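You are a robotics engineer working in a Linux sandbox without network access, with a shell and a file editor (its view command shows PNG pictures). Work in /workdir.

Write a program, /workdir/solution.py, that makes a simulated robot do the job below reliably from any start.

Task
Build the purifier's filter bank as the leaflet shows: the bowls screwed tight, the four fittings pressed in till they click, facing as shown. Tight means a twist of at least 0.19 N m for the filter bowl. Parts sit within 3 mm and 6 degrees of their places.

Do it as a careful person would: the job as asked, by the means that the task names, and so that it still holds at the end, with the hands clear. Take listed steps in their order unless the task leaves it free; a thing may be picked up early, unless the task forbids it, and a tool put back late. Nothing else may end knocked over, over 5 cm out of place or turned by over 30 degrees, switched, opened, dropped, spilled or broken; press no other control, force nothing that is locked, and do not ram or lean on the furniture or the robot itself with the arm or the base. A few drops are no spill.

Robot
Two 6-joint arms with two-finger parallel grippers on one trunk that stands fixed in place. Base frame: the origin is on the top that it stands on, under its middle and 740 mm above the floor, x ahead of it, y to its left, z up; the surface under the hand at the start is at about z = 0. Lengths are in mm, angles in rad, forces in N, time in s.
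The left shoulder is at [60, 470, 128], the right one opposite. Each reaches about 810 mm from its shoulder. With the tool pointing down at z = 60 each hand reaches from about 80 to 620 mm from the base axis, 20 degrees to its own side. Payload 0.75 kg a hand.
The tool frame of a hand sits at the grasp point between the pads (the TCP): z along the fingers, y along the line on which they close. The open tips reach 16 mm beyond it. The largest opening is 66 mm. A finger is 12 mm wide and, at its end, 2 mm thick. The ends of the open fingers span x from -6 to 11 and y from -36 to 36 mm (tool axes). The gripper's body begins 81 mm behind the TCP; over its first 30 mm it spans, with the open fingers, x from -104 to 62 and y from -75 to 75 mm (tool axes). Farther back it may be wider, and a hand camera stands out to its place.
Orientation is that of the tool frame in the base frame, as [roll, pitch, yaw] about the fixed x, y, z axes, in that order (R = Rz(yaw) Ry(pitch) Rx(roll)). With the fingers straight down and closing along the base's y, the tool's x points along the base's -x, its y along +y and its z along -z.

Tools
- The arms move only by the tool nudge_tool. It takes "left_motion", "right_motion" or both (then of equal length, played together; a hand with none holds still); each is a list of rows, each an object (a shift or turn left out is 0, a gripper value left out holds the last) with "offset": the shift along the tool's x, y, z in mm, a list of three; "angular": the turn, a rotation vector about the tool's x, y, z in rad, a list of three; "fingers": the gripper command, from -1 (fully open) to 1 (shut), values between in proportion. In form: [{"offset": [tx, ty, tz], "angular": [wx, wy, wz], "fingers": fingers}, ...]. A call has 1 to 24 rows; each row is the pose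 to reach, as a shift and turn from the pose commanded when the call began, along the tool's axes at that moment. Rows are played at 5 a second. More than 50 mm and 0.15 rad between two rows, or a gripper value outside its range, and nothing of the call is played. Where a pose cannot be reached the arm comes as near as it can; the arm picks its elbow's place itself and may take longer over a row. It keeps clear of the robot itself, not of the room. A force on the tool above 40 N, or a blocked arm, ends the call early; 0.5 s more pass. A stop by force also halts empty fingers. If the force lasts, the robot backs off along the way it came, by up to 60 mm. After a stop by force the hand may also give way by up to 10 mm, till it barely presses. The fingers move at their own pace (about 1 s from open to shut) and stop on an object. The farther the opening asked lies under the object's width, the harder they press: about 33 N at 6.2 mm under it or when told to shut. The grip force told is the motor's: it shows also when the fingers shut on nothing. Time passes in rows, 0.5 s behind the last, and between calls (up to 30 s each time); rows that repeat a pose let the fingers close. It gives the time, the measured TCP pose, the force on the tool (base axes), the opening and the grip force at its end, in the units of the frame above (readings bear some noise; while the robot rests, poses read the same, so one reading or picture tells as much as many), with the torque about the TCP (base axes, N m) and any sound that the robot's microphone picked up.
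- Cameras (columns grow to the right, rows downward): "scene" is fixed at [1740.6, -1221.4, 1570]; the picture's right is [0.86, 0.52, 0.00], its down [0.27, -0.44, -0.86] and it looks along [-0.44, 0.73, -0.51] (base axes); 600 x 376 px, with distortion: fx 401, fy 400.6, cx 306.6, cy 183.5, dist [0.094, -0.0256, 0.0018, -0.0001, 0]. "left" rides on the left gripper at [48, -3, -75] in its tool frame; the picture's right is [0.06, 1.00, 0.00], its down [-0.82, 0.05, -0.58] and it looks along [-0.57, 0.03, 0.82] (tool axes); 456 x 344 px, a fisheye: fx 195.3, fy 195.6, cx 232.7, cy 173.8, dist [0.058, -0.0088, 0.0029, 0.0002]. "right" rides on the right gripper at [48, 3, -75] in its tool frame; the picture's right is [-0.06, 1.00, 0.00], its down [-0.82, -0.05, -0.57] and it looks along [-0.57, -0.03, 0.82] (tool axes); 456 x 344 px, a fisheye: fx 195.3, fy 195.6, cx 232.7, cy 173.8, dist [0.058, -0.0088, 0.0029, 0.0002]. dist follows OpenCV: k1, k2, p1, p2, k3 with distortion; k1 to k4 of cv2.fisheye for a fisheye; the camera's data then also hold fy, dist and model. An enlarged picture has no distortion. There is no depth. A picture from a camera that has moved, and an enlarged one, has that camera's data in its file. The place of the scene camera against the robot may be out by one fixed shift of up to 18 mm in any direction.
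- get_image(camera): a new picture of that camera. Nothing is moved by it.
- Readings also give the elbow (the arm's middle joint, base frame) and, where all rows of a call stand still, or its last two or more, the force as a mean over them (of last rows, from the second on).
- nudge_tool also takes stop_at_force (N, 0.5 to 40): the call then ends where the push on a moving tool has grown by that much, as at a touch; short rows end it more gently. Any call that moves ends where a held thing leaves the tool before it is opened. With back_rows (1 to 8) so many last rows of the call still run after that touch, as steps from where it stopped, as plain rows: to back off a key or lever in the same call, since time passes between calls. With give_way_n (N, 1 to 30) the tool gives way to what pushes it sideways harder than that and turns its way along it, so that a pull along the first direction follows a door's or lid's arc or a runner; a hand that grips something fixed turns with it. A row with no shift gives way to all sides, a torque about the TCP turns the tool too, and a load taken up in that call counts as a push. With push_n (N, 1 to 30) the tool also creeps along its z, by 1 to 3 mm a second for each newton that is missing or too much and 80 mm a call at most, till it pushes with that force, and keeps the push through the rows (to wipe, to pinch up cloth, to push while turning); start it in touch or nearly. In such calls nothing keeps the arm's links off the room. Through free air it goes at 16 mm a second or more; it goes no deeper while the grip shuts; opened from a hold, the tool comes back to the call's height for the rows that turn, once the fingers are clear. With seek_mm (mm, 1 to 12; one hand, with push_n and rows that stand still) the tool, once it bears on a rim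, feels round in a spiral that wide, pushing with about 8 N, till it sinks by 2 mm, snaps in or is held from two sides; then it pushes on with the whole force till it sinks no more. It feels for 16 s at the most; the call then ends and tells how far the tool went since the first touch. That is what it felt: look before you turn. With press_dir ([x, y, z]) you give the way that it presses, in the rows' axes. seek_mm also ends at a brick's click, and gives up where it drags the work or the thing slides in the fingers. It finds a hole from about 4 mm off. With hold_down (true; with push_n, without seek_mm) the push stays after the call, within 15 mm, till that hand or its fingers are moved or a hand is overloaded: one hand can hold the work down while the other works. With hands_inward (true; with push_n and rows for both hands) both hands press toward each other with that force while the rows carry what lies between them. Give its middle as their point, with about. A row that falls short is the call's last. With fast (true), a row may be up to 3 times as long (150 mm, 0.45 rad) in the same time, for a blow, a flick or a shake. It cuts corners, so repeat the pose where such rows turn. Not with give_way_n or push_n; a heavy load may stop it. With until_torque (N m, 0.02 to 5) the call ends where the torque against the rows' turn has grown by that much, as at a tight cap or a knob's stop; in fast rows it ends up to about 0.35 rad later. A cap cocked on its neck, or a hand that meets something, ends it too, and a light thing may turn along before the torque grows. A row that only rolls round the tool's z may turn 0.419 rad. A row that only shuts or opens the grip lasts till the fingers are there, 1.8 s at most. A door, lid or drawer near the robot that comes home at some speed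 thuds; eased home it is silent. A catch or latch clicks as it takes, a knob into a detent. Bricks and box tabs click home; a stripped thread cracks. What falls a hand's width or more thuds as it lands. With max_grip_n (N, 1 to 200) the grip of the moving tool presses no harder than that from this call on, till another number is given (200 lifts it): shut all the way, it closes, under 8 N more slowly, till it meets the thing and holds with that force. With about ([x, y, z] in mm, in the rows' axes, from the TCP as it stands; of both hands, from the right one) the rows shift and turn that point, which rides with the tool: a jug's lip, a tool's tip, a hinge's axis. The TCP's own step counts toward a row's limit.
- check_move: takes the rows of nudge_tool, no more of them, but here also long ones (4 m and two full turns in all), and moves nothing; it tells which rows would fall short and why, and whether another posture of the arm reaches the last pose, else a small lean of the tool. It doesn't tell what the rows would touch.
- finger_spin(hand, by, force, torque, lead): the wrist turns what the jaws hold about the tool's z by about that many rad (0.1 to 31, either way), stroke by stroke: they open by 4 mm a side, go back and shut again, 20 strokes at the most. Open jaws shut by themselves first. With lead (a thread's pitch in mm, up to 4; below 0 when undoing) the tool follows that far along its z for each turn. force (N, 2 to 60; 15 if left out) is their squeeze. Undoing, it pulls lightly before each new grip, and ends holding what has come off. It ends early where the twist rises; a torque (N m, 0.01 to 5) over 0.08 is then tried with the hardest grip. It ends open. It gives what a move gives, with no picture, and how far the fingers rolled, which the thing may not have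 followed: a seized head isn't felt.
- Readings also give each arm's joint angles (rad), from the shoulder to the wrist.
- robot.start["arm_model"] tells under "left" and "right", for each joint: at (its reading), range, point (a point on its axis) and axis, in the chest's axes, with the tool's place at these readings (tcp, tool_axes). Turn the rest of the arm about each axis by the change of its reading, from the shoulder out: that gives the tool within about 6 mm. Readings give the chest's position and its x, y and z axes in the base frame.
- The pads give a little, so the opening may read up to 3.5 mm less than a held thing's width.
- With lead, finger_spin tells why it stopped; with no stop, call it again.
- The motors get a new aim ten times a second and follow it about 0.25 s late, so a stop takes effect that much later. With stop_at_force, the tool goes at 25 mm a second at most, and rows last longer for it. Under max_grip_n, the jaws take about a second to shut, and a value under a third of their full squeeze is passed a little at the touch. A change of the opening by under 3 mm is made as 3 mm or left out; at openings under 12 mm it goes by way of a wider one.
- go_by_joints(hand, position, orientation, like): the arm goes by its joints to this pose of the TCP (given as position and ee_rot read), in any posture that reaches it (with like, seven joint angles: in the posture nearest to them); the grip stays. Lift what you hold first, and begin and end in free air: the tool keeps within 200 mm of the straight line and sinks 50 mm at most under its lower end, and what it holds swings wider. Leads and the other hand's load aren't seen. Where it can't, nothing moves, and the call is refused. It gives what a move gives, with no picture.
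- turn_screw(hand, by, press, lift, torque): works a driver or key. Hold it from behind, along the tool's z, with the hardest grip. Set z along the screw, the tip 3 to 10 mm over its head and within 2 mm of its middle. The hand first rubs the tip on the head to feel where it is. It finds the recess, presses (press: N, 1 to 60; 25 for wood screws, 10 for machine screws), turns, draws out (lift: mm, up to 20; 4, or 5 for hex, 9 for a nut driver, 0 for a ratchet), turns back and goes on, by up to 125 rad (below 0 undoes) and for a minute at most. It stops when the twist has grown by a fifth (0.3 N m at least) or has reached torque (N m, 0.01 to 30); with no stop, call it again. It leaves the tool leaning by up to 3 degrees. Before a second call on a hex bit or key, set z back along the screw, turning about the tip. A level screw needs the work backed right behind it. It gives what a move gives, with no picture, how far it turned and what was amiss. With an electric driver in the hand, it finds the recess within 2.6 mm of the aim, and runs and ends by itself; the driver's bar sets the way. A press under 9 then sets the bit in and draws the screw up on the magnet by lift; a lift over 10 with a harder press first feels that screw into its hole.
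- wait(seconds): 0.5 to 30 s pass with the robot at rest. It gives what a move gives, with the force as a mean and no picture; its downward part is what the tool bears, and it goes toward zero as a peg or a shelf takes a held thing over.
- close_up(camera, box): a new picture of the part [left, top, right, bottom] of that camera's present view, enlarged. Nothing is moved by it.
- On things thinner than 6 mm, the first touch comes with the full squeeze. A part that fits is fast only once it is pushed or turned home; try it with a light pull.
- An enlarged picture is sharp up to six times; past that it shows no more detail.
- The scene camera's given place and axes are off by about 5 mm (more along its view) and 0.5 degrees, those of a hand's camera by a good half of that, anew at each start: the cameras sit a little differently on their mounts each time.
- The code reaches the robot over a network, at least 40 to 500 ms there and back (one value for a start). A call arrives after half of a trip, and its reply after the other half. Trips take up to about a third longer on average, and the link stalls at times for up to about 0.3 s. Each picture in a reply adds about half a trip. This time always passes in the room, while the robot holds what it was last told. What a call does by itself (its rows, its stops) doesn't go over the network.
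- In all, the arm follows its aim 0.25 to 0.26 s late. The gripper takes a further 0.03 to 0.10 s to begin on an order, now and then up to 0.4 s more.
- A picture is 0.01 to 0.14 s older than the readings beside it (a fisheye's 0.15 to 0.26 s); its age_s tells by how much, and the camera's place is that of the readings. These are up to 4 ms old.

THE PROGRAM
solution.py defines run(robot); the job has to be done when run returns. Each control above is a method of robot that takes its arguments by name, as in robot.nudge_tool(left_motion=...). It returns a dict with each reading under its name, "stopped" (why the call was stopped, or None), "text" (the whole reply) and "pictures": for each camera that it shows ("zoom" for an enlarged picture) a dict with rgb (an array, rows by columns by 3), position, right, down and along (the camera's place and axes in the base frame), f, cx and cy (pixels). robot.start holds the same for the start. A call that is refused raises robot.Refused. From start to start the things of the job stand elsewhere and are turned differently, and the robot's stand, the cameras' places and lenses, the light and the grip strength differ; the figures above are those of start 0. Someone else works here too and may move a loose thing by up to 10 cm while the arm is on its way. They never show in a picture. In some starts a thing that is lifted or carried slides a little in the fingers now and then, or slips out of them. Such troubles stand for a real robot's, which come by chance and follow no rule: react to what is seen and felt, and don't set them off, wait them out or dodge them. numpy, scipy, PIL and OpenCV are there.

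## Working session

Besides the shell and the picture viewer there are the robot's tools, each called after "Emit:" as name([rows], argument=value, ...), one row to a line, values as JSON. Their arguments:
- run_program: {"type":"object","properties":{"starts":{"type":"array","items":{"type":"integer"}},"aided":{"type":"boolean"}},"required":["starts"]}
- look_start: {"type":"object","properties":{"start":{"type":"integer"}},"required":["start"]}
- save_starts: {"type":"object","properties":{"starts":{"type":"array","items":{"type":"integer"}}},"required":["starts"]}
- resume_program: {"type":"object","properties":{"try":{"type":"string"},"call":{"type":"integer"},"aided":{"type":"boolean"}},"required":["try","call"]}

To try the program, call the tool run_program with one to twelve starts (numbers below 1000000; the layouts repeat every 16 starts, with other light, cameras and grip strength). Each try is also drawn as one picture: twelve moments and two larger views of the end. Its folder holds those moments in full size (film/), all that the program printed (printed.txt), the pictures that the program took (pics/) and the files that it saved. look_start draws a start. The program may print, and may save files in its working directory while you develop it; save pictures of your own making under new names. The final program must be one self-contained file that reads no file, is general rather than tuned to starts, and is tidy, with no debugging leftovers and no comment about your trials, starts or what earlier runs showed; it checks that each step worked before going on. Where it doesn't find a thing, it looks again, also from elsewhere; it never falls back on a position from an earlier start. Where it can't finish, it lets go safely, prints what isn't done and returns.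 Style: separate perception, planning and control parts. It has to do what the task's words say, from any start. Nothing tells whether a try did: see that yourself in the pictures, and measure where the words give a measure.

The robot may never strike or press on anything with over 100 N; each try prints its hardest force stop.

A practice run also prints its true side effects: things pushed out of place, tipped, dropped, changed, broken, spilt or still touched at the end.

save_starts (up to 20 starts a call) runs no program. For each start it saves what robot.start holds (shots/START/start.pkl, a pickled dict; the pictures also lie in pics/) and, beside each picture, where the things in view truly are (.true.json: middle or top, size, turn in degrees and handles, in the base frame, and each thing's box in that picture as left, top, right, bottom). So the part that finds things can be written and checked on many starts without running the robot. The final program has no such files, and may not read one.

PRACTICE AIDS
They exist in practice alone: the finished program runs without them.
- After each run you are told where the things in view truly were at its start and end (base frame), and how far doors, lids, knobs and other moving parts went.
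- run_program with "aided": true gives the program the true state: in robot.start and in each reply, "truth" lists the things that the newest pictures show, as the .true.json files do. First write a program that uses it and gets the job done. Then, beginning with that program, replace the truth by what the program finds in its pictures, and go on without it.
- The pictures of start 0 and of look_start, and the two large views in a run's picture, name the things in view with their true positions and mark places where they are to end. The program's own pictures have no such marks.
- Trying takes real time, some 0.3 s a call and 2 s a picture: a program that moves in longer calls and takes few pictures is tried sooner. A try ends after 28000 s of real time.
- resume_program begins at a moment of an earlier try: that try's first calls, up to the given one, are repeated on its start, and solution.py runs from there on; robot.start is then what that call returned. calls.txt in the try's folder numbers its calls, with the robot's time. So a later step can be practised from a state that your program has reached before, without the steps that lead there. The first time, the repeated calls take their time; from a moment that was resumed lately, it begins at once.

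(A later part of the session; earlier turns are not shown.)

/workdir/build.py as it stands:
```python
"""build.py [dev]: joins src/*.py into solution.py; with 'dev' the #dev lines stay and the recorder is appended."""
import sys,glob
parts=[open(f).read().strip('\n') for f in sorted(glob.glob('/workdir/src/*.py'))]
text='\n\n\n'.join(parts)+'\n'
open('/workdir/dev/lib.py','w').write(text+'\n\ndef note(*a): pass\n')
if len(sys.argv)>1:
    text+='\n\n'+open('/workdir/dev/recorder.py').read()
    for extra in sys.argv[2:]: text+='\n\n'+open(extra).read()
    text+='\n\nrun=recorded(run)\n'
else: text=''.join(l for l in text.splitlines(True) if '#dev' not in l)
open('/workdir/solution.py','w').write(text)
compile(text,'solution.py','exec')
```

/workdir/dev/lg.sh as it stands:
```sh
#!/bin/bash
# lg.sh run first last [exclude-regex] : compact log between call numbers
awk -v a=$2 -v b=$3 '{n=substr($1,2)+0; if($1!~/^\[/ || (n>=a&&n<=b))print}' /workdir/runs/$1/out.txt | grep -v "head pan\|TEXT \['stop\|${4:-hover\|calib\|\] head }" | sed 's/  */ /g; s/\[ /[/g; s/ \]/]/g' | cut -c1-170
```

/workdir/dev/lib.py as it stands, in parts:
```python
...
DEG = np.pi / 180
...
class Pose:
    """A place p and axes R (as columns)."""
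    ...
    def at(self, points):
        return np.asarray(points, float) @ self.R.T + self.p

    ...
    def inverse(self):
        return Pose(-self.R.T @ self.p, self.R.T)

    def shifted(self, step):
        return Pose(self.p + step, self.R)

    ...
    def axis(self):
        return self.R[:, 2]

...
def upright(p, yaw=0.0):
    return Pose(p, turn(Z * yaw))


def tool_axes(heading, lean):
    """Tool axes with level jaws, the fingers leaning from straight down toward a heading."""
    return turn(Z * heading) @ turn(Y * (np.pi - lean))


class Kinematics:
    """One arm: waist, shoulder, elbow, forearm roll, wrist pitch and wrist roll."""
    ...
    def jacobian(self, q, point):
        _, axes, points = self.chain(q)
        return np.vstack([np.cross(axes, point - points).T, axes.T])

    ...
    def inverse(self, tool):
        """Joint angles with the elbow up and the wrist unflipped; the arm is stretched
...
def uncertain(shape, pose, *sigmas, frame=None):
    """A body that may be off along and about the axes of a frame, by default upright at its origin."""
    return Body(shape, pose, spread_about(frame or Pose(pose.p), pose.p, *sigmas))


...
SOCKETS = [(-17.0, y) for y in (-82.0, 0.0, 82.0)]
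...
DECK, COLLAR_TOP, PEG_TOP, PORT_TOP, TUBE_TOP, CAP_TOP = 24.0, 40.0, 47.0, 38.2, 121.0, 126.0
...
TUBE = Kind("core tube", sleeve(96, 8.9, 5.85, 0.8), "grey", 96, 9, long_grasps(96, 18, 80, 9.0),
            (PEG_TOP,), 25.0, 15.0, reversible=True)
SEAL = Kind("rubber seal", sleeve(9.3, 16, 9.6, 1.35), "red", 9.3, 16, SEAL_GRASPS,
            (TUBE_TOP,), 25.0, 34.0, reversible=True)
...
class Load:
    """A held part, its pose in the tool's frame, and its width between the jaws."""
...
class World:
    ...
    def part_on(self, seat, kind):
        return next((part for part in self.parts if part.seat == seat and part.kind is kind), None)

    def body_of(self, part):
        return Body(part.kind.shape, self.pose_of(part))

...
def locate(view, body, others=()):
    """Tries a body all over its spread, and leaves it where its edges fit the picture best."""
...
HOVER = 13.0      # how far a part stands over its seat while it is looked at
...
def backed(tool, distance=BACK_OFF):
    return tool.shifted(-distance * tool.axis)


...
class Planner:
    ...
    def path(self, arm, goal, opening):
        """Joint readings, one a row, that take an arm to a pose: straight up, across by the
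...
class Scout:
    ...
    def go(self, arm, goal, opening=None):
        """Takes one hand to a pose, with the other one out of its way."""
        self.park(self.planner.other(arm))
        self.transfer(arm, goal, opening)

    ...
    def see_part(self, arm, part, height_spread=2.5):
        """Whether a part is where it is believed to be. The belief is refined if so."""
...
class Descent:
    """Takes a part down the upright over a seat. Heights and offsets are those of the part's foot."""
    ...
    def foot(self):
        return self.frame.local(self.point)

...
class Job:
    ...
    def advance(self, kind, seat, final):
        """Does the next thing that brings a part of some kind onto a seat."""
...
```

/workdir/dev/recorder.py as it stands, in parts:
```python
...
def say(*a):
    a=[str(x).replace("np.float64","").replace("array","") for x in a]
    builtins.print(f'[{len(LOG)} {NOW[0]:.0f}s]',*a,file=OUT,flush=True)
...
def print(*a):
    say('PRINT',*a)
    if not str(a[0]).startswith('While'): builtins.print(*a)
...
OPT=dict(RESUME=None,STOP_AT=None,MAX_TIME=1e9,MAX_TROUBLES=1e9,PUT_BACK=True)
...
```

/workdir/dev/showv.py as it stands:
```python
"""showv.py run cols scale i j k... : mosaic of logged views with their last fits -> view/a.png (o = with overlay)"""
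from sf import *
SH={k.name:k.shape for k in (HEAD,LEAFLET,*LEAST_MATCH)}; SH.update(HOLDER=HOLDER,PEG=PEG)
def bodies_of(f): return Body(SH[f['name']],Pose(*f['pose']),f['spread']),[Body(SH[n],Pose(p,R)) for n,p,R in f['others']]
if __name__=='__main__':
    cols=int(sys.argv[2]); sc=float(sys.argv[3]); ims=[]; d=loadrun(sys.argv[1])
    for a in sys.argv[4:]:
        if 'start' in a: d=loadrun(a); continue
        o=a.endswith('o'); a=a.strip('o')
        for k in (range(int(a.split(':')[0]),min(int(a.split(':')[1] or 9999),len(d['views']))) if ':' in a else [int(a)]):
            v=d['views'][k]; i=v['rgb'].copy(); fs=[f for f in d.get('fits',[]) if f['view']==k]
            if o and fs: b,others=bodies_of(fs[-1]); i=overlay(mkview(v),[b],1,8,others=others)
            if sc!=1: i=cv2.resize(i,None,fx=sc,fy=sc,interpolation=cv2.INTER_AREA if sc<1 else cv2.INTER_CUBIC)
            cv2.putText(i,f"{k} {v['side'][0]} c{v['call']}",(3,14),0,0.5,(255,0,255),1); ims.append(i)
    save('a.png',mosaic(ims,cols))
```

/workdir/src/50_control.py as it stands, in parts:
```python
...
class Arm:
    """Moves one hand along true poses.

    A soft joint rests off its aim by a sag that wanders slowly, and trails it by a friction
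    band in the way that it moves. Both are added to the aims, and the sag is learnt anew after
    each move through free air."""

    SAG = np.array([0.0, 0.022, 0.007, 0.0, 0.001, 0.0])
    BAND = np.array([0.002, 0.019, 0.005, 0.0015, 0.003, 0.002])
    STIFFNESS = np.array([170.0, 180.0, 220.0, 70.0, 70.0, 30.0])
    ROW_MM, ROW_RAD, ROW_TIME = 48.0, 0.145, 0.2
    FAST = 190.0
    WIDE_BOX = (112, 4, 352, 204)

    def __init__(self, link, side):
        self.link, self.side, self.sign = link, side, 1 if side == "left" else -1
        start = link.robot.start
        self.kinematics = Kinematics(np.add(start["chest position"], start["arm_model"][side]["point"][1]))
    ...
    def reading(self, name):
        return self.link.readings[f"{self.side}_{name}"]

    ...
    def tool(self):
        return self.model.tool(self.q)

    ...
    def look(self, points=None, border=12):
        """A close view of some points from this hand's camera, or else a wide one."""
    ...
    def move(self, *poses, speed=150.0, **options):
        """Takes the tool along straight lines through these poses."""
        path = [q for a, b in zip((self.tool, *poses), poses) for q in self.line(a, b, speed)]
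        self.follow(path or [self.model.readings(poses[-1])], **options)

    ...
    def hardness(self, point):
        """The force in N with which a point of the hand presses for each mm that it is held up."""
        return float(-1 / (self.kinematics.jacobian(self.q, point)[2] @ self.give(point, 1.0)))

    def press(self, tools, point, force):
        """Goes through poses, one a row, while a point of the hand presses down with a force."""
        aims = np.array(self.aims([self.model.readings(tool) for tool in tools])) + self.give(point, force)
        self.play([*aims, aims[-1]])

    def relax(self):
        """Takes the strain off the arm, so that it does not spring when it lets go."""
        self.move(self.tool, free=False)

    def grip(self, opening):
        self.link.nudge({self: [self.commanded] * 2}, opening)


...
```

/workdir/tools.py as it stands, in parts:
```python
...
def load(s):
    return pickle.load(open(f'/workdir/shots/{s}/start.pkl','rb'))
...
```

View /workdir/runs/016_start5/film.png

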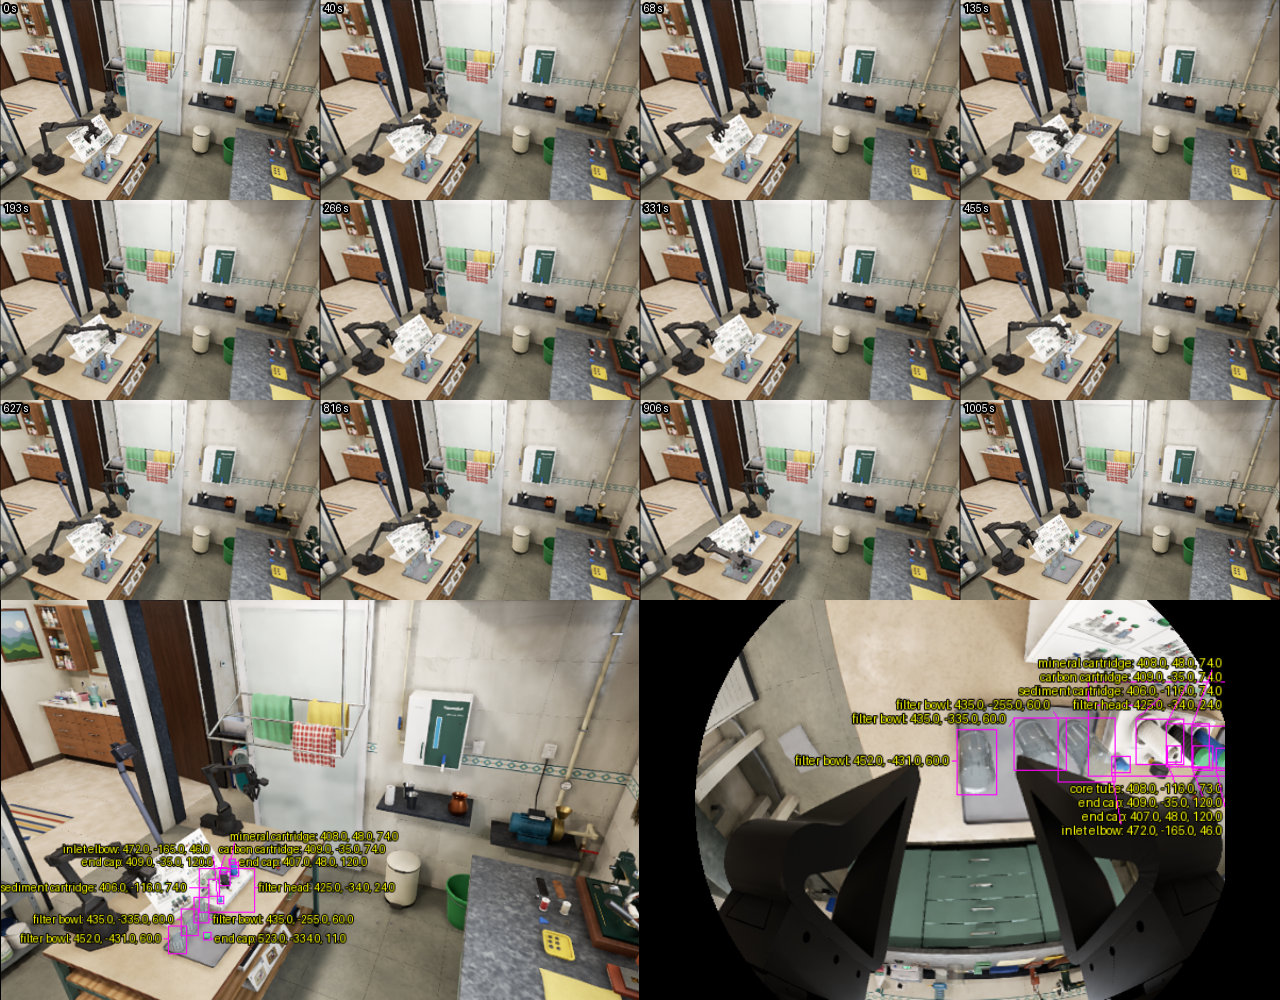

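```bash
cd /workdir; dev/lg.sh 016_start5 129 480 "hover\|calib\|\] head \|STOPPED\|\] load\|at grasp" | sed 's/aside/a/; s/rubber seal/seal/' | cut -c1-120 | awk 'NR<=230'
```

```text
[132 532s] seated seal 23 138 0.46 [-0.1 -0.2 35.7] [-0.4 -0.4] yaw 40.0 match 0.29
[132 532s] PUSH 0.0 right hd/lean [40, 22]
[139 542s] push 0.0 [0.2 -0.4 110.5] lag -0.1 a [0. 0.] F [0.1, 1.0, 2.1] 
[140 544s] push 0.0 [-0.2 -0.6 94.8] lag -0.7 a [-0.1 0.2] F [0.8, 1.2, 1.5] 
[141 546s] push 0.0 [0. 0.2 79.6] lag -0.2 a [-0. 0.5] F [-0.3, 1.0, 2.6] 
[142 547s] push 0.0 [0. 0.5 64.6] lag -0.0 a [-0. 0.4] F [0.4, 0.5, 1.6] 
[143 548s] push 0.0 [-0.2 0.2 49.5] lag -0.1 a [-0. 0.2] F [-0.1, 0.8, 1.9] 
[144 550s] push 0.0 [-0.5 0.4 35.3] lag 0.8 a [0. 0.1] F [-0.3, 0.9, 2.3] 
[145 551s] push 0.4 [3.6 0.1 32.8] lag 9.8 a [0.3 -0.1] F [-2.2, -2.5, 12.6] 
[146 553s] push 5.2 [0.3 -0.2 28.5] lag 5.5 a [-1.5 -0.2] F [1.8, 1.1, 15.3] 
[147 554s] push 8.0 [0. -0.2 28.3] lag 5.3 a [-1.7 -0.1] F [2.3, 2.0, 17.0] 
[148 556s] push 14.0 [-0.2 -0.2 28.2] lag 5.2 a [-1.7 0.] F [3.1, 2.9, 20.5] 
[149 557s] push 20.0 [-2.5 -0.3 24.3] lag 1.3 a [-1.6 0.1] F [3.4, 3.4, 33.2] 
[150 559s] push 20.6 [-2.5 -0.3 24.3] lag 2.0 a [-0.3 0.3] F [1.6, 1.4, 35.5] 
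[151 561s] push 26.6 [-2.5 -0.2 24.6] lag 2.3 a [0.9 0.5] F [-1.9, -1.5, 6.2] 
[156 565s] seated seal 26 142 0.89 [-0. 0.3 24.7] [-0.2 -0.2] yaw 40.0 match 0.41
[156 565s] === STEP seal 0.0 True
[156 565s] MOVE 1.2 left [524. 291. 4.] -> (-17.0, 0.0) hd/lean [10, 33]
[160 575s] loose seal 27 183 0.95 [-1.6 1. 0.1 0.1 -0.2 -0.] match 0.69
[162 577s] loose seal 28 190 0.93 [0.1 0.2 0.1 0.2 -0.3 -0.] match 0.66
[167 584s] gripped 6.1 33.0 [0.5 -0.1 0.9]
[180 599s] push 0.0 [1.2 -1.3 118.5] lag 3.0 a [0. 0.] F [1.4, -1.5, 6.2] 
[181 600s] push 1.0 [0.9 -1.3 118.4] lag 2.9 a [-0.6 0.6] F [2.5, -3.5, 9.4] 
[182 602s] push 7.0 [-1.6 -0.3 118.2] lag 2.7 a [-1. 1.3] F [2.4, -4.8, 8.2] 
[187 606s] seated seal 35 180 0.97 [-0.3 -0.9 117.6] [1.7 -1.9] yaw -50.0 match 0.67
[187 606s] PUSH 0.4 right hd/lean [0, 28]
[194 621s] push 0.0 [1.9 1.6 113.4] lag 5.3 a [0. 0.] F [1.7, 3.8, 10.9] 
[195 622s] push 2.2 [2.2 1.6 113.1] lag 14.7 a [-1. -0.8] F [-0.8, 3.0, 17.9] 
[196 624s] push 8.4 [1.6 1.2 112.7] lag 14.6 a [-2.1 -1.6] F [1.3, 4.6, 27.6] 
[197 625s] push 14.5 [0.3 0.4 112.5] lag 14.8 a [-2.8 -2.2] F [1.2, 4.8, 34.0] 
[198 627s] push 20.7 [-3.8 -3.5 96.2] lag -1.3 a [-3. -2.4] F [3.5, 5.9, 24.8] 
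[199 628s] push 20.1 [-1.3 -1.5 83.4] lag 2.2 a [-1.1 -0.7] F [-0.4, 4.2, 28.4] 
[200 630s] push 21.0 [-1.9 -0.7 67.] lag -1.4 a [-0.4 0.1] F [2.6, 4.0, 27.2] 
[201 631s] push 20.4 [-1.5 -0.6 46.7] lag -5.2 a [0.5 0.5] F [2.9, 5.8, 22.9] 
[202 633s] push 18.1 [-0. -1.4 25.1] lag -6.6 a [1.3 0.8] F [5.1, 6.5, 16.1] 
[203 634s] push 15.2 [-0. -1.4 24.8] lag 1.8 a [1.3 1.5] F [-5.1, -3.5, 31.4] 
[204 636s] push 21.2 [0.4 -1.1 25.1] lag 2.3 a [1.3 2.1] F [0.0, 0.2, 4.3] 
[205 638s] push 27.2 [1.1 -0.6 25.2] lag 2.2 a [1.1 2.7] F [-0.6, 1.7, 4.6] 
[210 642s] seated seal 38 134 0.9 [0.1 -1.3 25.] [-0.3 -0.1] yaw -0.0 match 0.4
[210 642s] === STEP seal 82.0 True
[210 642s] MOVE 0.5 left [531. 371. 4.] -> (-17.0, 82.0) hd/lean [-10, 15]
[214 653s] loose seal 39 188 0.2 [-6.8 -8.5 -0.5 0.1 -0. 0.] match 0.1
[215 653s] loose seal 40 188 0.0 [0. 0. 0. 0. 0. 0.] match 0.0
[217 655s] loose seal 41 142 0.0 [0. 0. 0. 0. 0. 0.] match 0.0
[219 658s] loose seal 42 141 0.0 [0. 0. 0. 0. 0. 0.] match 0.0
[221 662s] loose seal 43 142 0.0 [0. 0. 0. 0. 0. 0.] match 0.0
[221 662s] PRINT While fitting the seal: the rubber seal is not where it should be.
[225 667s] found seal 1 [((0.75), ([479., 319., 4.]), (1.0))]
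[225 667s] MOVE 0.5 left [479. 319. 4.] -> (-17.0, 82.0) hd/lean [-10, 15]
[227 671s] loose seal 46 179 0.99 [-0.1 0.2 0.1 -0.1 -0.2 0.] match 0.7
[229 674s] loose seal 47 182 0.97 [0.3 -0.1 0. -0.1 -0.2 0.] match 0.67
[234 680s] gripped 6.8 32.7 [-1.1 -1.8 -0.3]
[247 694s] push 0.0 [0.9 -2.7 121.1] lag 5.6 a [0. 0.] F [3.9, -3.8, 8.4] 
[248 696s] push 2.5 [0.1 -2. 121.1] lag 5.6 a [-0.5 1.3] F [3.9, -5.1, 11.9] 
[249 697s] push 8.5 [-0.2 -0.6 120.9] lag 5.4 a [-0.5 2.3] F [2.1, -3.0, 21.7] 
[250 699s] push 12.0 [-1.3 -0.3 120.5] lag 5.0 a [-0.4 2.6] F [0.2, -0.4, 22.8] 
[255 703s] seated seal 54 170 0.51 [0.4 0.7 114.4] [-0.2 0.4] yaw -40.0 match 0.57
[255 703s] PUSH 0.0 left hd/lean [-50, 22]
[263 713s] push 0.0 [4. -4.1 116.1] lag 8.8 a [0. 0.] F [2.3, -2.8, 12.1] 
[264 715s] push 3.6 [3.4 -4.1 114.7] lag 13.6 a [-2. 2.1] F [1.2, -3.0, 20.3] 
[265 716s] push 9.2 [1.6 -3.2 114.7] lag 15.0 a [-3.7 4.] F [3.5, -4.9, 30.0] 
[266 718s] push 15.5 [1.2 -3.3 114.6] lag 14.9 a [-4. 4.] F [0.1, -0.5, 3.7] 
[267 720s] push 21.7 [-1.8 -0.5 112.3] lag 12.7 a [-4. 4.] F [-1.9, 1.4, 2.0] 
[268 721s] push 27.0 [-5.7 -1.1 106.8] lag 9.5 a [-3.1 4.] F [0.5, 0.3, 3.4] 
[269 723s] push 31.1 [-5.5 -1.2 101.6] lag 9.8 a [-0.2 4.] F [-1.3, 0.0, 4.6] 
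[270 725s] push 34.0 [-5.8 -1.4 78.6] lag -8.0 a [2.5 4.] F [1.8, -8.0, 37.5] 
[271 726s] push 30.5 [-5.6 -1.4 78.5] lag 14.9 a [4. 4.] F [0.7, -0.7, 5.3] 
[272 727s] push 34.0 [-3.7 -2.1 63.4] lag -0.1 a [4. 4.] F [0.4, -0.7, 3.1] 
[273 729s] push 33.9 [-3.2 -2.4 47.9] lag -0.5 a [4. 4.] F [-0.1, 0.6, 3.7] 
[274 730s] push 33.7 [-3.6 -2.5 40.5] lag 7.6 a [4. 4.] F [0.6, -0.5, 0.6] 
[275 732s] push 34.0 [-4.4 -2.6 31.1] lag 5.6 a [4. 4.] F [0.4, -0.8, 0.1] 
[276 733s] push 34.0 [-3.1 -1.9 25.4] lag 2.4 a [4. 4.] F [1.0, -0.8, 5.9] 
[277 734s] push 34.0 [-2.9 -1.9 25.4] lag 2.4 a [4. 4.] F [1.5, -1.3, 5.8] 
[282 739s] seated seal 57 119 0.97 [0.7 -0. 25.2] [-0.1 0.3] yaw -50.0 match 0.39
[282 739s] === STEP mineral cartridge 82.0 True
[282 739s] MOVE 2.1 right [524. -336. 4.] -> (-17.0, 82.0) hd/lean [120, 35]
[286 750s] loose mineral cartridge 58 144 0.74 [0.3 -0.7 1.3 0.1 0.4 -0.] match 0.65
[288 752s] loose mineral cartridge 59 143 0.63 [0.1 1.8 -0.8 -0.1 -0.2 -0.] match 0.58
[291 756s] gripped 37.4 33.0 [0.5 0.6 -0.3]
[302 770s] TRY mineral cartridge 0 1.2 [0.8 0. -4.1] F [1.8, 4.0, 1.0]
[303 771s] push 0.0 [-0.1 0.4 101.] lag -0.9 a [0. 0.] F [1.9, 1.4, 2.6] 
[304 773s] push 0.0 [0. -0.1 90.3] lag 4.3 a [0.1 -0.2] F [0.7, 0.8, 1.3] 
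[305 774s] push 1.4 [-1.3 -0.5 74.] lag -1.3 a [0.1 -0.1] F [0.8, -0.9, 0.4] 
[306 776s] push 1.0 [0.1 -0.6 60.7] lag 1.7 a [0.7 0.1] F [1.1, 1.0, 2.7] 
[307 777s] push 1.5 [-0.1 -0.3 44.6] lag -1.1 a [0.7 0.4] F [1.0, 0.5, 1.0] 
[308 779s] push 1.1 [1.3 -0.3 35.] lag 3.0 a [0.7 0.6] F [-0.3, -0.7, 7.6] 
[309 780s] push 2.1 [1.5 -0.3 35.] lag 3.0 a [0. 0.7] F [0.9, -1.8, 10.3] 
[310 782s] push 8.1 [0.1 -0.2 35.1] lag 3.1 a [-0.7 0.8] F [-0.3, -1.4, 13.5] 
[315 787s] seated mineral cartridge 66 115 0.73 [0.7 0.5 35.3] [0.1 -0.3] yaw 60.0 match 0.57
[315 787s] === STEP carbon cartridge 0.0 True
[315 787s] MOVE 1.4 right [523. -415. 4.] -> (-17.0, 0.0) hd/lean [10, 15]
[317 792s] loose carbon cartridge 67 135 0.81 [-1.8 0.5 2.6 -0. 0.6 -0.] match 0.5
[319 794s] loose carbon cartridge 68 124 0.88 [0.3 0.2 -0.3 0. 0.7 -0.] match 0.49
[322 799s] gripped 36.7 33.4 [0.4 0.3 -0.4]
[334 813s] TRY carbon cartridge 0 1.2 [-0. 0.1 -9.4] F [5.8, 6.1, 1.6]
[335 814s] push 0.0 [-0.2 0.3 92.6] lag -4.0 a [0. 0.] F [7.5, 7.0, 0.9] 
[336 816s] push 0.0 [0.9 0.5 76.7] lag -0.9 a [0.1 -0.2] F [4.3, 6.1, 1.5] 
[337 817s] push 0.0 [-0.4 0.1 58.1] lag -3.6 a [-0.3 -0.4] F [1.4, 1.4, 1.3] 
[338 819s] push 0.0 [-0.3 0. 42.8] lag -0.4 a [-0.1 -0.5] F [-1.3, 0.5, 0.7] 
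[339 820s] push 0.0 [1.8 0. 34.9] lag 2.9 a [0. -0.5] F [0.6, -0.1, 8.8] 
[340 822s] push 1.2 [2. 0. 34.8] lag 2.8 a [-0.9 -0.5] F [0.6, 1.0, 12.3] 
[341 824s] push 7.2 [0.8 -0.5 34.5] lag 2.5 a [-1.9 -0.5] F [2.6, 3.0, 16.8] 
[346 828s] seated carbon cartridge 75 144 0.7 [0.7 -0. 35.2] [0.3 -0.4] yaw 50.0 match 0.59
[346 828s] === STEP sediment cartridge -82.0 True
[346 828s] MOVE 0.1 right [524. -256. 4.] -> (-17.0, -82.0) hd/lean [20, 15]
[348 832s] loose sediment cartridge 76 157 0.57 [1.5 0.3 0.5 -0.3 -0.6 0.] match 0.53
[350 834s] loose sediment cartridge 77 161 0.74 [-2.5 0.8 1.3 0.3 0.1 0.] match 0.65
[355 840s] gripped 36.5 32.6 [0.1 0.4 -0.4]
[366 852s] TRY sediment cartridge 0 1.2 [2.6 0.4 2.] F [2.2, 2.6, 12.1]
[367 855s] TRY sediment cartridge 0 2.2 [0.7 0.6 1.8] F [3.8, 4.4, 5.6]
[368 858s] TRY sediment cartridge 0 3.2 [0.3 0.3 1.8] F [2.2, 3.1, 6.1]
[369 860s] TRY sediment cartridge 0 None [0.4 0.8 1.7] F [3.7, 5.0, 6.9]
[376 867s] TRY sediment cartridge 1 1.2 [-0.4 -0.2 -6.] F [-0.2, -0.7, 1.7]
[377 869s] push 0.0 [-0.5 0.4 100.3] lag 0.3 a [0. 0.] F [-0.3, 1.1, 0.6] 
[378 870s] push 0.1 [-0.2 0.5 85.8] lag 0.5 a [0.2 -0.2] F [0.5, 1.5, 1.0] 
[379 872s] push 0.4 [-0.8 0.6 71.3] lag 0.5 a [0.3 -0.5] F [0.1, 0.6, 1.7] 
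[380 873s] push 0.6 [-0.1 0.7 56.] lag -0.3 a [0.7 -0.7] F [0.3, 0.5, 2.3] 
[381 875s] push 0.5 [0.3 0.5 41.4] lag 0.4 a [0.8 -1.1] F [-0.1, 0.0, 1.4] 
[382 876s] push 0.7 [0.6 0.4 35.5] lag 3.5 a [0.6 -1.3] F [-0.7, -1.6, 9.0] 
[383 878s] push 2.5 [0.7 0.3 35.4] lag 3.4 a [0.3 -1.5] F [-0.6, 0.1, 15.4] 
[384 879s] push 8.5 [0.4 0.3 35.4] lag 3.4 a [-0. -1.7] F [0.4, 1.5, 22.1] 
[389 884s] seated sediment cartridge 86 142 0.56 [-0.3 -0.2 35.9] [0.4 -0.1] yaw 40.0 match 0.44
[389 884s] === STEP end cap 82.0 True
[389 884s] MOVE 7.3 right [602. -256. 4.] -> (-17.0, 82.0) hd/lean [50, 33]
[391 891s] loose end cap 87 236 0.86 [-0.2 1.8 0.2 0.1 0.2 -0.] match 0.68
[393 893s] loose end cap 88 261 0.83 [-0.1 0. 0.2 0. 0.2 -0.] match 0.67
[396 898s] gripped 32.8 32.8 [1.6 -0.2 -0.3]
[406 911s] loose end cap 91 237 0.9 [0.7 1.2 0.5 0. 0.4 -0.] match 0.67
[406 911s] MOVE 7.4 right [602. -336. 4.] -> (-17.0, 82.0) hd/lean [-20, 33]
[409 923s] loose end cap 92 235 0.87 [0.1 1.3 0.6 -0. -0.1 -0.] match 0.69
[411 925s] loose end cap 93 263 0.81 [0.2 -0. 0. 0. -0.1 0.] match 0.67
[416 932s] gripped 32.8 33.0 [1. -0.1 0.9]
[429 948s] TRY end cap 0 1.2 [0.3 0.1 -2.5] F [0.2, 0.1, 2.0]
[430 951s] TRY end cap 0 2.2 [-1.5 0.3 -3.2] F [1.3, 2.7, 0.0]
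[431 952s] push 0.0 [1.9 0.4 116.1] lag 6.1 a [0. 0.] F [0.9, 2.5, 8.2] 
[432 954s] push 1.9 [0.7 0.5 115.2] lag 5.2 a [-1. -0.2] F [0.9, 0.5, 8.1] 
[433 955s] push 7.9 [-1. 0.6 113.8] lag 3.8 a [-1.3 -0.4] F [1.6, 2.9, 14.7] 
[434 957s] push 9.2 [-0.9 0.5 113.5] lag 3.5 a [-0.8 -0.8] F [-1.5, -1.3, 14.7] 
[435 958s] push 15.2 [-2.2 0.5 113.5] lag 3.5 a [-0.4 -1.] F [2.5, 3.1, 24.9] 
[440 964s] seated end cap 100 231 0.91 [0.3 0.7 113.4] [0.2 0.2] yaw 60.0 match 0.68
[440 964s] === STEP end cap 0.0 True
[440 964s] MOVE 6.8 right [601. -416. 4.] -> (-17.0, 0.0) hd/lean [10, 15]
[442 970s] loose end cap 101 220 0.89 [0.5 1.5 0.4 0. 0.1 -0.] match 0.68
[444 972s] loose end cap 102 245 0.95 [0.1 -0. 0.1 0.1 -0.1 0.] match 0.67
[447 977s] gripped 32.6 32.6 [0.8 -0.1 0.2]
[458 990s] TRY end cap 0 1.2 [0.9 -0.2 -7.] F [0.7, 0.3, 1.9]
[459 992s] push 0.0 [1. -0.2 113.6] lag 3.6 a [0. 0.] F [4.2, 4.3, 2.9] 
[460 994s] push 6.0 [1. -0.1 113.4] lag 3.4 a [-0.5 0.1] F [1.2, 2.3, 20.2] 
[465 998s] seated end cap 109 236 0.95 [1.2 0.3 113.4] [0.2 0.] yaw 50.0 match 0.68
[465 998s] === STEP end cap -82.0 True
[465 998s] PRINT Giving up: there is no way to get the end cap to its seat.
[465 998s] slide from [426.6 -34.5 0.] 0.0 to [461.8 -27.9 0.] 10.7
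[465 998s] PRINT While sliding the head: the hands have no room to slide the filter head.
[465 998s] slide from [426.6 -34.5 0.] 0.0 to [461.8 -27.9 0.] 10.7
[465 998s] PRINT While sliding the head: the hands have no room to slide the filter head.
[465 998s] slide from [426.6 -34.5 0.] 0.0 to [461.8 -27.9 0.] 10.7
[465 998s] PRINT While sliding the head: the hands have no room to slide the filter head.
[466 1005s] PRINT Not done: end cap (socket 1), filter bowl (socket 3), filter bowl (socket 2), filter bowl (socket 1), 
[466 1005s] real time 2204 cpu 50 pictures 110
```

```bash
cd /workdir; ls runs/016_start5 | head -30; sed -n '236,242p;262,268p' runs/016_start5/calls.txt | cut -c1-100; cat > dev/t40.py <<'EOF'
import sys,pickle
sys.path[:0]=['/workdir/dev']
from lib import *
np.set_printoptions(suppress=True,linewidth=200,precision=2)
rows={'left':[],'right':[]}
for run in sys.argv[1:]:
    d=pickle.load(open(f'/workdir/runs/{run}/log.pkl','rb'))
    L=d['log']
    for i,(name,k,r,cmd,t) in enumerate(L[:-1]):
        if name!='nudge_tool' or r.get('stopped'): continue
        for side,sg in (('left',1),('right',-1)):
            if side+'_motion' not in k: continue
            kin=Kinematics((60,470*sg,128))
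            c=Pose(*L[i+1][3][side])
            pose=Pose(r[side+'_position'],Rotation.from_euler('xyz',r[side+'_ee_rot']).as_matrix())
            q=kin.inverse(pose); e=kin.inverse(c)-q
            J=kin.jacobian(q,pose.p); J[:3]/=1000
            w=np.r_[r[side+'_wrist_force'],r[side+'_ft_torque']]
            rows[side].append(np.r_[e,-J.T@w,w[2],i,r[side+'_grip_width']])
for side in rows:
    A=np.array(rows[side]); A=A[np.abs(A[:,:6]).max(1)<.3]
    print(side,len(A))
    for j in range(6):
        M=np.c_[A[:,j],np.ones(len(A))]; w=1+(A[:,12]>10)*3
        c=np.linalg.lstsq(M*w[:,None],A[:,6+j]*w,rcond=None)[0]; res=A[:,6+j]-M@c
        M2=np.c_[A[:,6+j],np.ones(len(A))]; c2=np.linalg.lstsq(M2*w[:,None],A[:,j]*w,rcond=None)[0]
        print('  j',j,'K',round(c[0],1),'K inverse',round(1/c2[0],1),'zero at mrad',round(-1000*c[1]/c[0],1),'res',round(res.std(),2),'range e',(1000*A[:,j]).min().round(),(1000*A[:,j]).max().round(),'tau',A[:,6+j].min().round(1),A[:,6+j].max().round(1))
A=np.array(rows['right']); print([(int(a[13])+1,a[14]) for a in A if 90<a[13]<100])
EOF
python3 dev/t40.py 016_start5
```

```text
calls.txt
film
film.png
log.pkl
out.txt
pics
printed.txt
solution.py
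state_239.pkl
state_394.pkl
state_448.pkl
state_520.pkl
state_553.pkl
state_584.pkl
state_627.pkl
state_678.pkl
state_703.pkl
236 358.9 s nudge_tool
237 359.1 s close_up
238 359.5 s close_up
239 360.8 s wait
240 368.0 s nudge_tool
241 368.2 s close_up
242 370.1 s nudge_tool
262 394.8 s nudge_tool
263 395.0 s close_up
264 395.4 s close_up
265 400.5 s nudge_tool
266 404.0 s nudge_tool
267 405.3 s nudge_tool
268 405.5 s close_up
left 79
  j 0 K 79.4 K inverse 299.7 zero at mrad -5.4 res 0.42 range e -11.0 3.0 tau -0.7 2.0
  j 1 K 167.3 K inverse 197.8 zero at mrad -44.3 res 3.03 range e -70.0 90.0 tau -1.8 20.4
  j 2 K 282.7 K inverse 340.3 zero at mrad -4.9 res 1.96 range e -18.0 41.0 tau -2.1 15.2
  j 3 K 5.0 K inverse 117.7 zero at mrad -4.0 res 0.18 range e -4.0 35.0 tau -0.3 0.9
  j 4 K 110.6 K inverse 292.9 zero at mrad -11.9 res 1.15 range e -24.0 16.0 tau -1.6 3.8
  j 5 K -1.0 K inverse -16.0 zero at mrad -8.6 res 0.03 range e -34.0 5.0 tau -0.1 0.1
right 238
  j 0 K 94.7 K inverse 439.7 zero at mrad 0.2 res 0.42 range e -13.0 6.0 tau -1.6 1.2
  j 1 K 171.9 K inverse 199.6 zero at mrad -30.0 res 2.81 range e -57.0 85.0 tau -1.9 18.6
  j 2 K 300.7 K inverse 330.3 zero at mrad -8.1 res 1.55 range e -34.0 36.0 tau -2.3 13.3
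  j 3 K 81.1 K inverse 103.0 zero at mrad -0.6 res 0.34 range e -11.0 30.0 tau -0.6 2.6
  j 4 K 113.7 K inverse 192.6 zero at mrad -8.0 res 0.97 range e -15.0 18.0 tau -1.5 3.4
  j 5 K 3.3 K inverse 22.6 zero at mrad 3.7 res 0.03 range e -15.0 12.0 tau -0.1 0.1
[(92, np.float64(22.7)), (93, np.float64(22.7)), (94, np.float64(22.7)), (95, np.float64(22.7)), (96, np.float64(22.7)), (97, np.float64(22.7)), (98, np.float64(22.7)), (99, np.float64(22.7))]
```

```bash
cd /workdir; python3 dev/showv.py 016_start5 4 0.7 2 8 14 20 26 35 54 57
```

```text
(no output)
```

View /workdir/view/a.png

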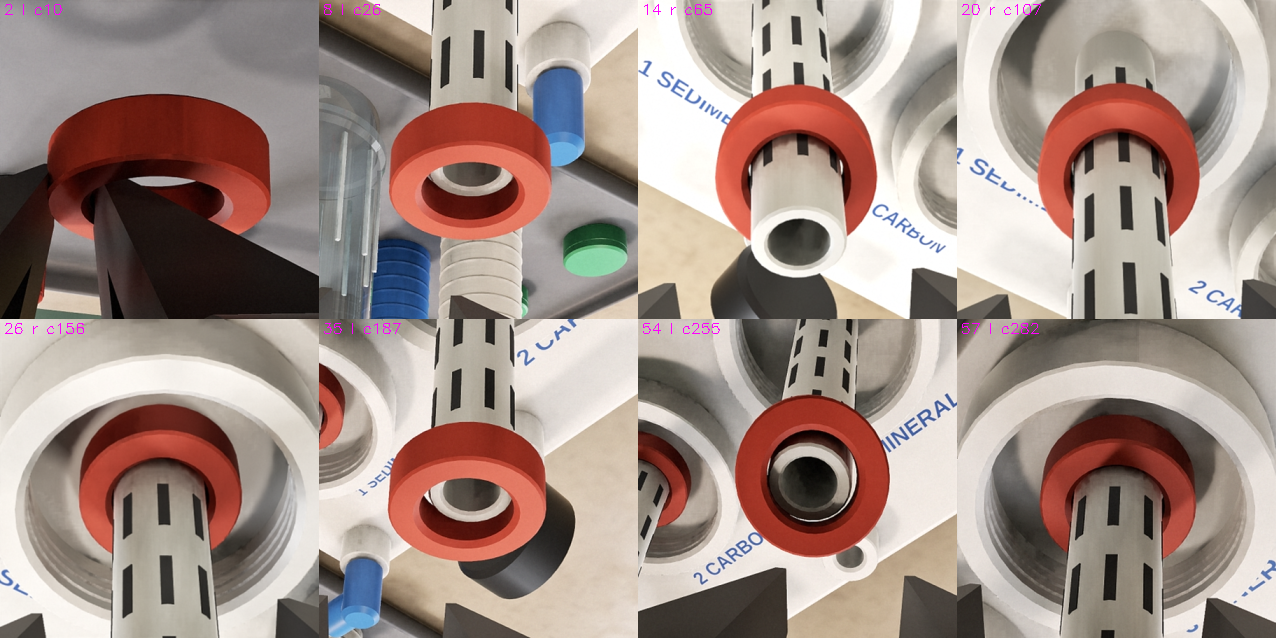

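```bash
cd /workdir; cat >> dev/t40.py <<'EOF'
print('differences')
for side in rows:
    A=np.array(rows[side]); ok=(np.diff(A[:,13])==1)&(np.minimum(A[1:,12],A[:-1,12])>6); D=np.diff(A,axis=0)[ok]
    print(side,len(D),[(round(D[:,j]@D[:,6+j]/(D[:,j]@D[:,j])),round(D[:,6+j]@D[:,6+j]/(D[:,j]@D[:,6+j]))) for j in range(6)])
EOF
python3 dev/t40.py 016_start5 | tail -2
cat > dev/x_seal.py <<'EOF'
def experiment(j):
    w,sc,fit,pl=j.world,j.scout,j.fitter,j.planner
    seat=SOCKETS[0]; j.advance(SEAL,seat,True); part=w.part_on(seat,SEAL); arm=j.arms[1]
    def snap(d,tag):
        load=Load(part,arm.tool.inverse()@(d.frame@Pose(d.foot*[0,0,1])),20)
        v=arm.look((arm.tool@load.hold).at(SEAL.shape.skin),14)
        body=uncertain(SEAL.shape,v.tool@load.hold,3,3,3,.1,.1,0.); f=locate(v,body,[w.body_of(w.part_on(seat,TUBE))])
        rel=d.frame.inverse()@body.pose; t=[x for x in v_truth(v) if x['name']=='rubber seal']
        say('   SNAP',tag,v.index,f.count,round(f.share,2),'ring',rel.p,'tilt',rel.axis[:2]*57,'hand tilt',(d.frame.inverse()@arm.tool@d.load.hold).axis[:2]*57,'open',arm.opening,[x.get('middle') for x in t if abs(x['middle'][1]+116)<20])
    def v_truth(v): return VIEWS[v.index]['truth'] or []
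    def trial(tag,tool,width,heading,travel,grip=None,step=7):
        say('TRIAL',tag,'z',part.pose.p[2])
        z0=part.pose.p[2]; d=Descent(sc,arm,Load(part,tool.inverse(),width),seat,w.head@upright((*seat,0),heading*DEG))
        sc.go(arm,d.tool(TUBE_TOP+HOVER+4),width); d.look()
        arm.move(d.tool(z0+14),speed=60,rest=2); d.look()
        for z in ((6,3,3) if grip is None else (6,0,0)): arm.move(d.tool(z0+z),speed=40)
        if grip is not None: arm.grip(grip); say('   grip',arm.opening,arm.reading('finger_force'))
        force=0.;aside=np.zeros(3)
        for n in range(14):
            s=d.foot[2]; e=s-step
            try: arm.press([d.tool(z,aside) for z in np.linspace(s,e,4)[1:]],d.point,force)
            except Stopped: break
            f=d.foot; say('  step',round(force,1),f,'lag',round(f[2]-e,1),'a',aside[:2],'F',arm.reading('wrist_force'))
            if n%3==2: snap(d,tag)
            if z0-f[2]>travel or force>=22: break
            force=float(np.clip(force+arm.hardness(d.point)*(f[2]-e),0,22)); aside=np.clip(aside-.5*f*[1,1,0],-4,4)
        snap(d,tag)
        part.pose=d.place.shifted(Z*d.foot[2]); arm.relax(); arm.grip(max(width,32)); arm.move(backed(arm.tool),speed=80,rest=2,free=False)
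        sc.see_part(arm,part,8)
    R=tool_axes(0,0.)
    trial('vertical',Pose(Z*9.3-R@(2.5,0,15.5),R),23.,0,26)
    R=tool_axes(0,22*DEG)
    trial('outer grip',Pose(Z*5-R@(2.5,0,12),R),42.,20,24,grip=25.)
    trial('corner back',Pose(Z*9.3-2.5*X-R@(7.5,0,15.5),R),23.,20,24)
    R=tool_axes(0,8*DEG)
    trial('lean 8',Pose(Z*9.3-R@(5.5,0,15.5),R),23.,0,10)
OPT.update(RESUME='015_start5/state_238.pkl',EXPERIMENT=experiment)
EOF
sed -i 's/\[170.0, 180.0, 220.0, 70.0, 70.0, 30.0\]/[200.0, 185.0, 315.0, 95.0, 150.0, 20.0]/' src/50_control.py; python3 build.py dev dev/x_seal.py
```

```text
left 8 [(63, 224), (196, 244), (260, 452), (3, 303), (89, 186), (2, 32)]
right 43 [(83, 2101), (200, 284), (273, 377), (34, 103), (72, 163), (6, 30)]
```

Emit:
resume_program(try="015_start5", call=238, aided=true)

```text
start 5: the program ran to its end; ended at 418 s after 40 calls; force stops 0; side effects: fb seal0 is still touched; picture: runs/017_start5/film.png
truly, at the start (base frame, mm): filter head middle [461.0, -27.0, 24.0], turned 101.0 degrees; core tube middle [435.0, 218.0, 52.0], turned 86.0 degrees; rubber seal middle [515.0, 212.0, 9.0], turned 86.0 degrees; sediment cartridge middle [522.0, -255.0, 44.0], turned 90.0 degrees; end cap middle [600.0, -415.0, 11.0], turned 90.0 degrees; core tube middle [441.0, 298.0, 52.0], turned 86.0 degrees; rubber seal middle [521.0, 292.0, 9.0], turned 86.0 degrees; carbon cartridge middle [522.0, -415.0, 44.0], turned 90.0 degrees; end cap middle [600.0, -335.0, 11.0], turned 90.0 degrees; core tube middle [447.0, 378.0, 52.0], turned 86.0 degrees; rubber seal middle [527.0, 372.0, 9.0], turned 86.0 degrees; mineral cartridge middle [522.0, -335.0, 44.0], turned 90.0 degrees; end cap middle [600.0, -255.0, 11.0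], turned 90.0 degrees; filter bowl middle [452.0, -431.0, 60.0], turned -104.0 degrees; filter bowl middle [435.0, -335.0, 60.0], turned 90.0 degrees; filter bowl middle [435.0, -255.0, 60.0], turned 90.0 degrees
truly, at the end (base frame, mm): filter head middle [428.0, -31.0, 24.0], turned 91.0 degrees; core tube middle [411.0, -113.0, 73.0], turned -14.0 degrees; rubber seal middle [410.0, -114.0, 115.0], turned 15.0 degrees; sediment cartridge middle [522.0, -255.0, 44.0], turned 90.0 degrees; end cap middle [600.0, -415.0, 11.0], turned 90.0 degrees; core tube middle [410.0, -32.0, 73.0], turned 26.0 degrees; rubber seal middle [519.0, 292.0, 9.0], turned 86.0 degrees; carbon cartridge middle [522.0, -415.0, 44.0], turned 90.0 degrees; end cap middle [600.0, -335.0, 11.0], turned 90.0 degrees; core tube middle [409.0, 51.0, 73.0], turned 51.0 degrees; rubber seal middle [525.0, 372.0, 9.0], turned 86.0 degrees; mineral cartridge middle [522.0, -335.0, 44.0], turned 90.0 degrees; end cap middle [600.0, -255.0, 11.0], turned 90.0 degrees; filter bowl middle [452.0, -431.0, 60.0], turned -104.0 degrees; filter bowl middle [435.0, -335.0, 60.0], turned 90.0 degrees; filter bowl middle [435.0, -255.0, 60.0], turned 90.0 degrees
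EXCEPTION
```

```bash
cd /workdir; dev/lg.sh 017_start5 15 480 "hover\|calib\|\] head \|\] load\|at grasp" | cut -c1-170
```

```text
[20 390s] push 0.0 [1.3 -0.7 120.1] lag 4.6 aside [0. 0.] F [1.5, -2.5, 3.7] 
[21 392s] push 1.4 [1. -0.3 117.4] lag 1.9 aside [-0.7 0.3] F [-1.7, 0.8, 7.1] 
[22 393s] push 2.0 [0.3 -0.2 117.3] lag 1.8 aside [-1.1 0.5] F [3.5, -7.6, 5.1] 
[23 394s] push 8.0 [-1.4 0.1 117.] lag 1.8 aside [-1.3 0.6] F [4.0, -6.5, 8.2] 
[28 399s] seated rubber seal 8 173 0.92 [0.4 -0.1 116.5] [0. -1.3] yaw -60.0 match 0.66
[28 399s] TRIAL vertical z 116.48773015786354
[37 415s] step 0.0 [1.4 1.3 115.8] lag 5.2 a [0. 0.] F [4.0, 3.0, 1.8]
[38 416s] step 3.1 [1.2 0.4 112.8] lag 4.0 a [-0.7 -0.6] F [2.1, 2.1, 11.9]
[39 418s] step 5.5 [0.3 0.2 109.5] lag 3.7 a [-1.3 -0.8] F [1.7, 0.5, 12.2]
[40 418s] Traceback (most recent call last):
 File "solution.py", line 2504, in g
 if OPT.get('EXPERIMENT'): OPT['EXPERIMENT'](j)
 ~~~~~~~~~~~~~~~~~^^^
 File "solution.py", line 2546, in experiment
 trial('vertical',Pose(Z*9.3-R@(2.5,0,15.5),R),23.,0,26)
 ~~~~~^^^^^^^^^^^^^^^^^^^^^^^^^^^^^^^^^^^^^^^^^^^^^^^^^^
 File "solution.py", line 2539, in trial
 if n%3==2: snap(d,tag)
 ~~~~^^^^^^^
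 File "solution.py", line 2524, in snap
 say(' SNAP',tag,v.index,f.count,round(f.share,2),'ring',rel.p,'tilt',rel.axis[:2]*57,'hand tilt',(d.frame.inverse()@arm.tool@d.load.hold).axis[:2]*57,'open',arm.opening,
 ~^^^^^^^^^^
KeyError: 'middle'

[40 418s] real time 129 cpu 8 pictures 12
```

```bash
cd /workdir; python3 - <<'EOF'
import pickle
d=pickle.load(open('runs/017_start5/log.pkl','rb'))
print([t for t in d['views'][-1]['truth']][:3])
EOF
sed -i "s/\[x.get('middle') for x in t if abs(x\['middle'\]\[1\]+116)<20\]/[[v for k,v in x.items() if k not in ('name','box','size')] for x in t][:1]/" dev/x_seal.py;  python3 build.py dev dev/x_seal.py
```

```text
[{'name': 'filter head', 'centre': [428.0, -31.0, 24.0], 'size': [300.0, 132.0, 47.0], 'yaw': 91.0, 'tilt': 0, 'foot_top_z': [0.0, 47.0]}, {'name': 'core tube', 'centre': [411.0, -113.0, 73.0], 'size': [18.0, 18.0, 96.0], 'yaw': -14.0, 'tilt': 0, 'foot_top_z': [25.0, 121.0]}, {'name': 'rubber seal', 'centre': [410.0, -114.0, 115.0], 'size': [32.0, 32.0, 9.0], 'yaw': 15.0, 'tilt': 1, 'foot_top_z': [110.0, 120.0]}]
```

Emit:
resume_program(try="015_start5", call=238, aided=true)

```text
start 5: the program ran to its end; ended at 507 s after 117 calls; force stops 0; side effects: none; picture: runs/018_start5/film.png
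truly, at the start (base frame, mm): filter head middle [461.0, -27.0, 24.0], turned 101.0 degrees; core tube middle [435.0, 218.0, 52.0], turned 86.0 degrees; rubber seal middle [515.0, 212.0, 9.0], turned 86.0 degrees; sediment cartridge middle [522.0, -255.0, 44.0], turned 90.0 degrees; end cap middle [600.0, -415.0, 11.0], turned 90.0 degrees; core tube middle [441.0, 298.0, 52.0], turned 86.0 degrees; rubber seal middle [521.0, 292.0, 9.0], turned 86.0 degrees; carbon cartridge middle [522.0, -415.0, 44.0], turned 90.0 degrees; end cap middle [600.0, -335.0, 11.0], turned 90.0 degrees; core tube middle [447.0, 378.0, 52.0], turned 86.0 degrees; rubber seal middle [527.0, 372.0, 9.0], turned 86.0 degrees; mineral cartridge middle [522.0, -335.0, 44.0], turned 90.0 degrees; end cap middle [600.0, -255.0, 11.0], turned 90.0 degrees; filter bowl middle [452.0, -431.0, 60.0], turned -104.0 degrees; filter bowl middle [435.0, -335.0, 60.0], turned 90.0 degrees; filter bowl middle [435.0, -255.0, 60.0], turned 90.0 degrees
truly, at the end (base frame, mm): filter head middle [428.0, -31.0, 24.0], turned 91.0 degrees; core tube middle [411.0, -113.0, 73.0], turned -15.0 degrees; rubber seal middle [411.0, -113.0, 32.0], turned 14.0 degrees; sediment cartridge middle [522.0, -255.0, 44.0], turned 90.0 degrees; end cap middle [600.0, -415.0, 11.0], turned 90.0 degrees; core tube middle [410.0, -32.0, 73.0], turned 26.0 degrees; rubber seal middle [519.0, 292.0, 9.0], turned 86.0 degrees; carbon cartridge middle [522.0, -415.0, 44.0], turned 90.0 degrees; end cap middle [600.0, -335.0, 11.0], turned 90.0 degrees; core tube middle [409.0, 51.0, 73.0], turned 51.0 degrees; mineral cartridge middle [522.0, -335.0, 44.0], turned 90.0 degrees; end cap middle [600.0, -255.0, 11.0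], turned 90.0 degrees; filter bowl middle [452.0, -431.0, 60.0], turned -104.0 degrees; filter bowl middle [435.0, -335.0, 60.0], turned 90.0 degrees; filter bowl middle [435.0, -255.0, 60.0], turned 90.0 degrees; inlet elbow middle [475.0, -161.0, 46.0], turned 91.0 degrees
```

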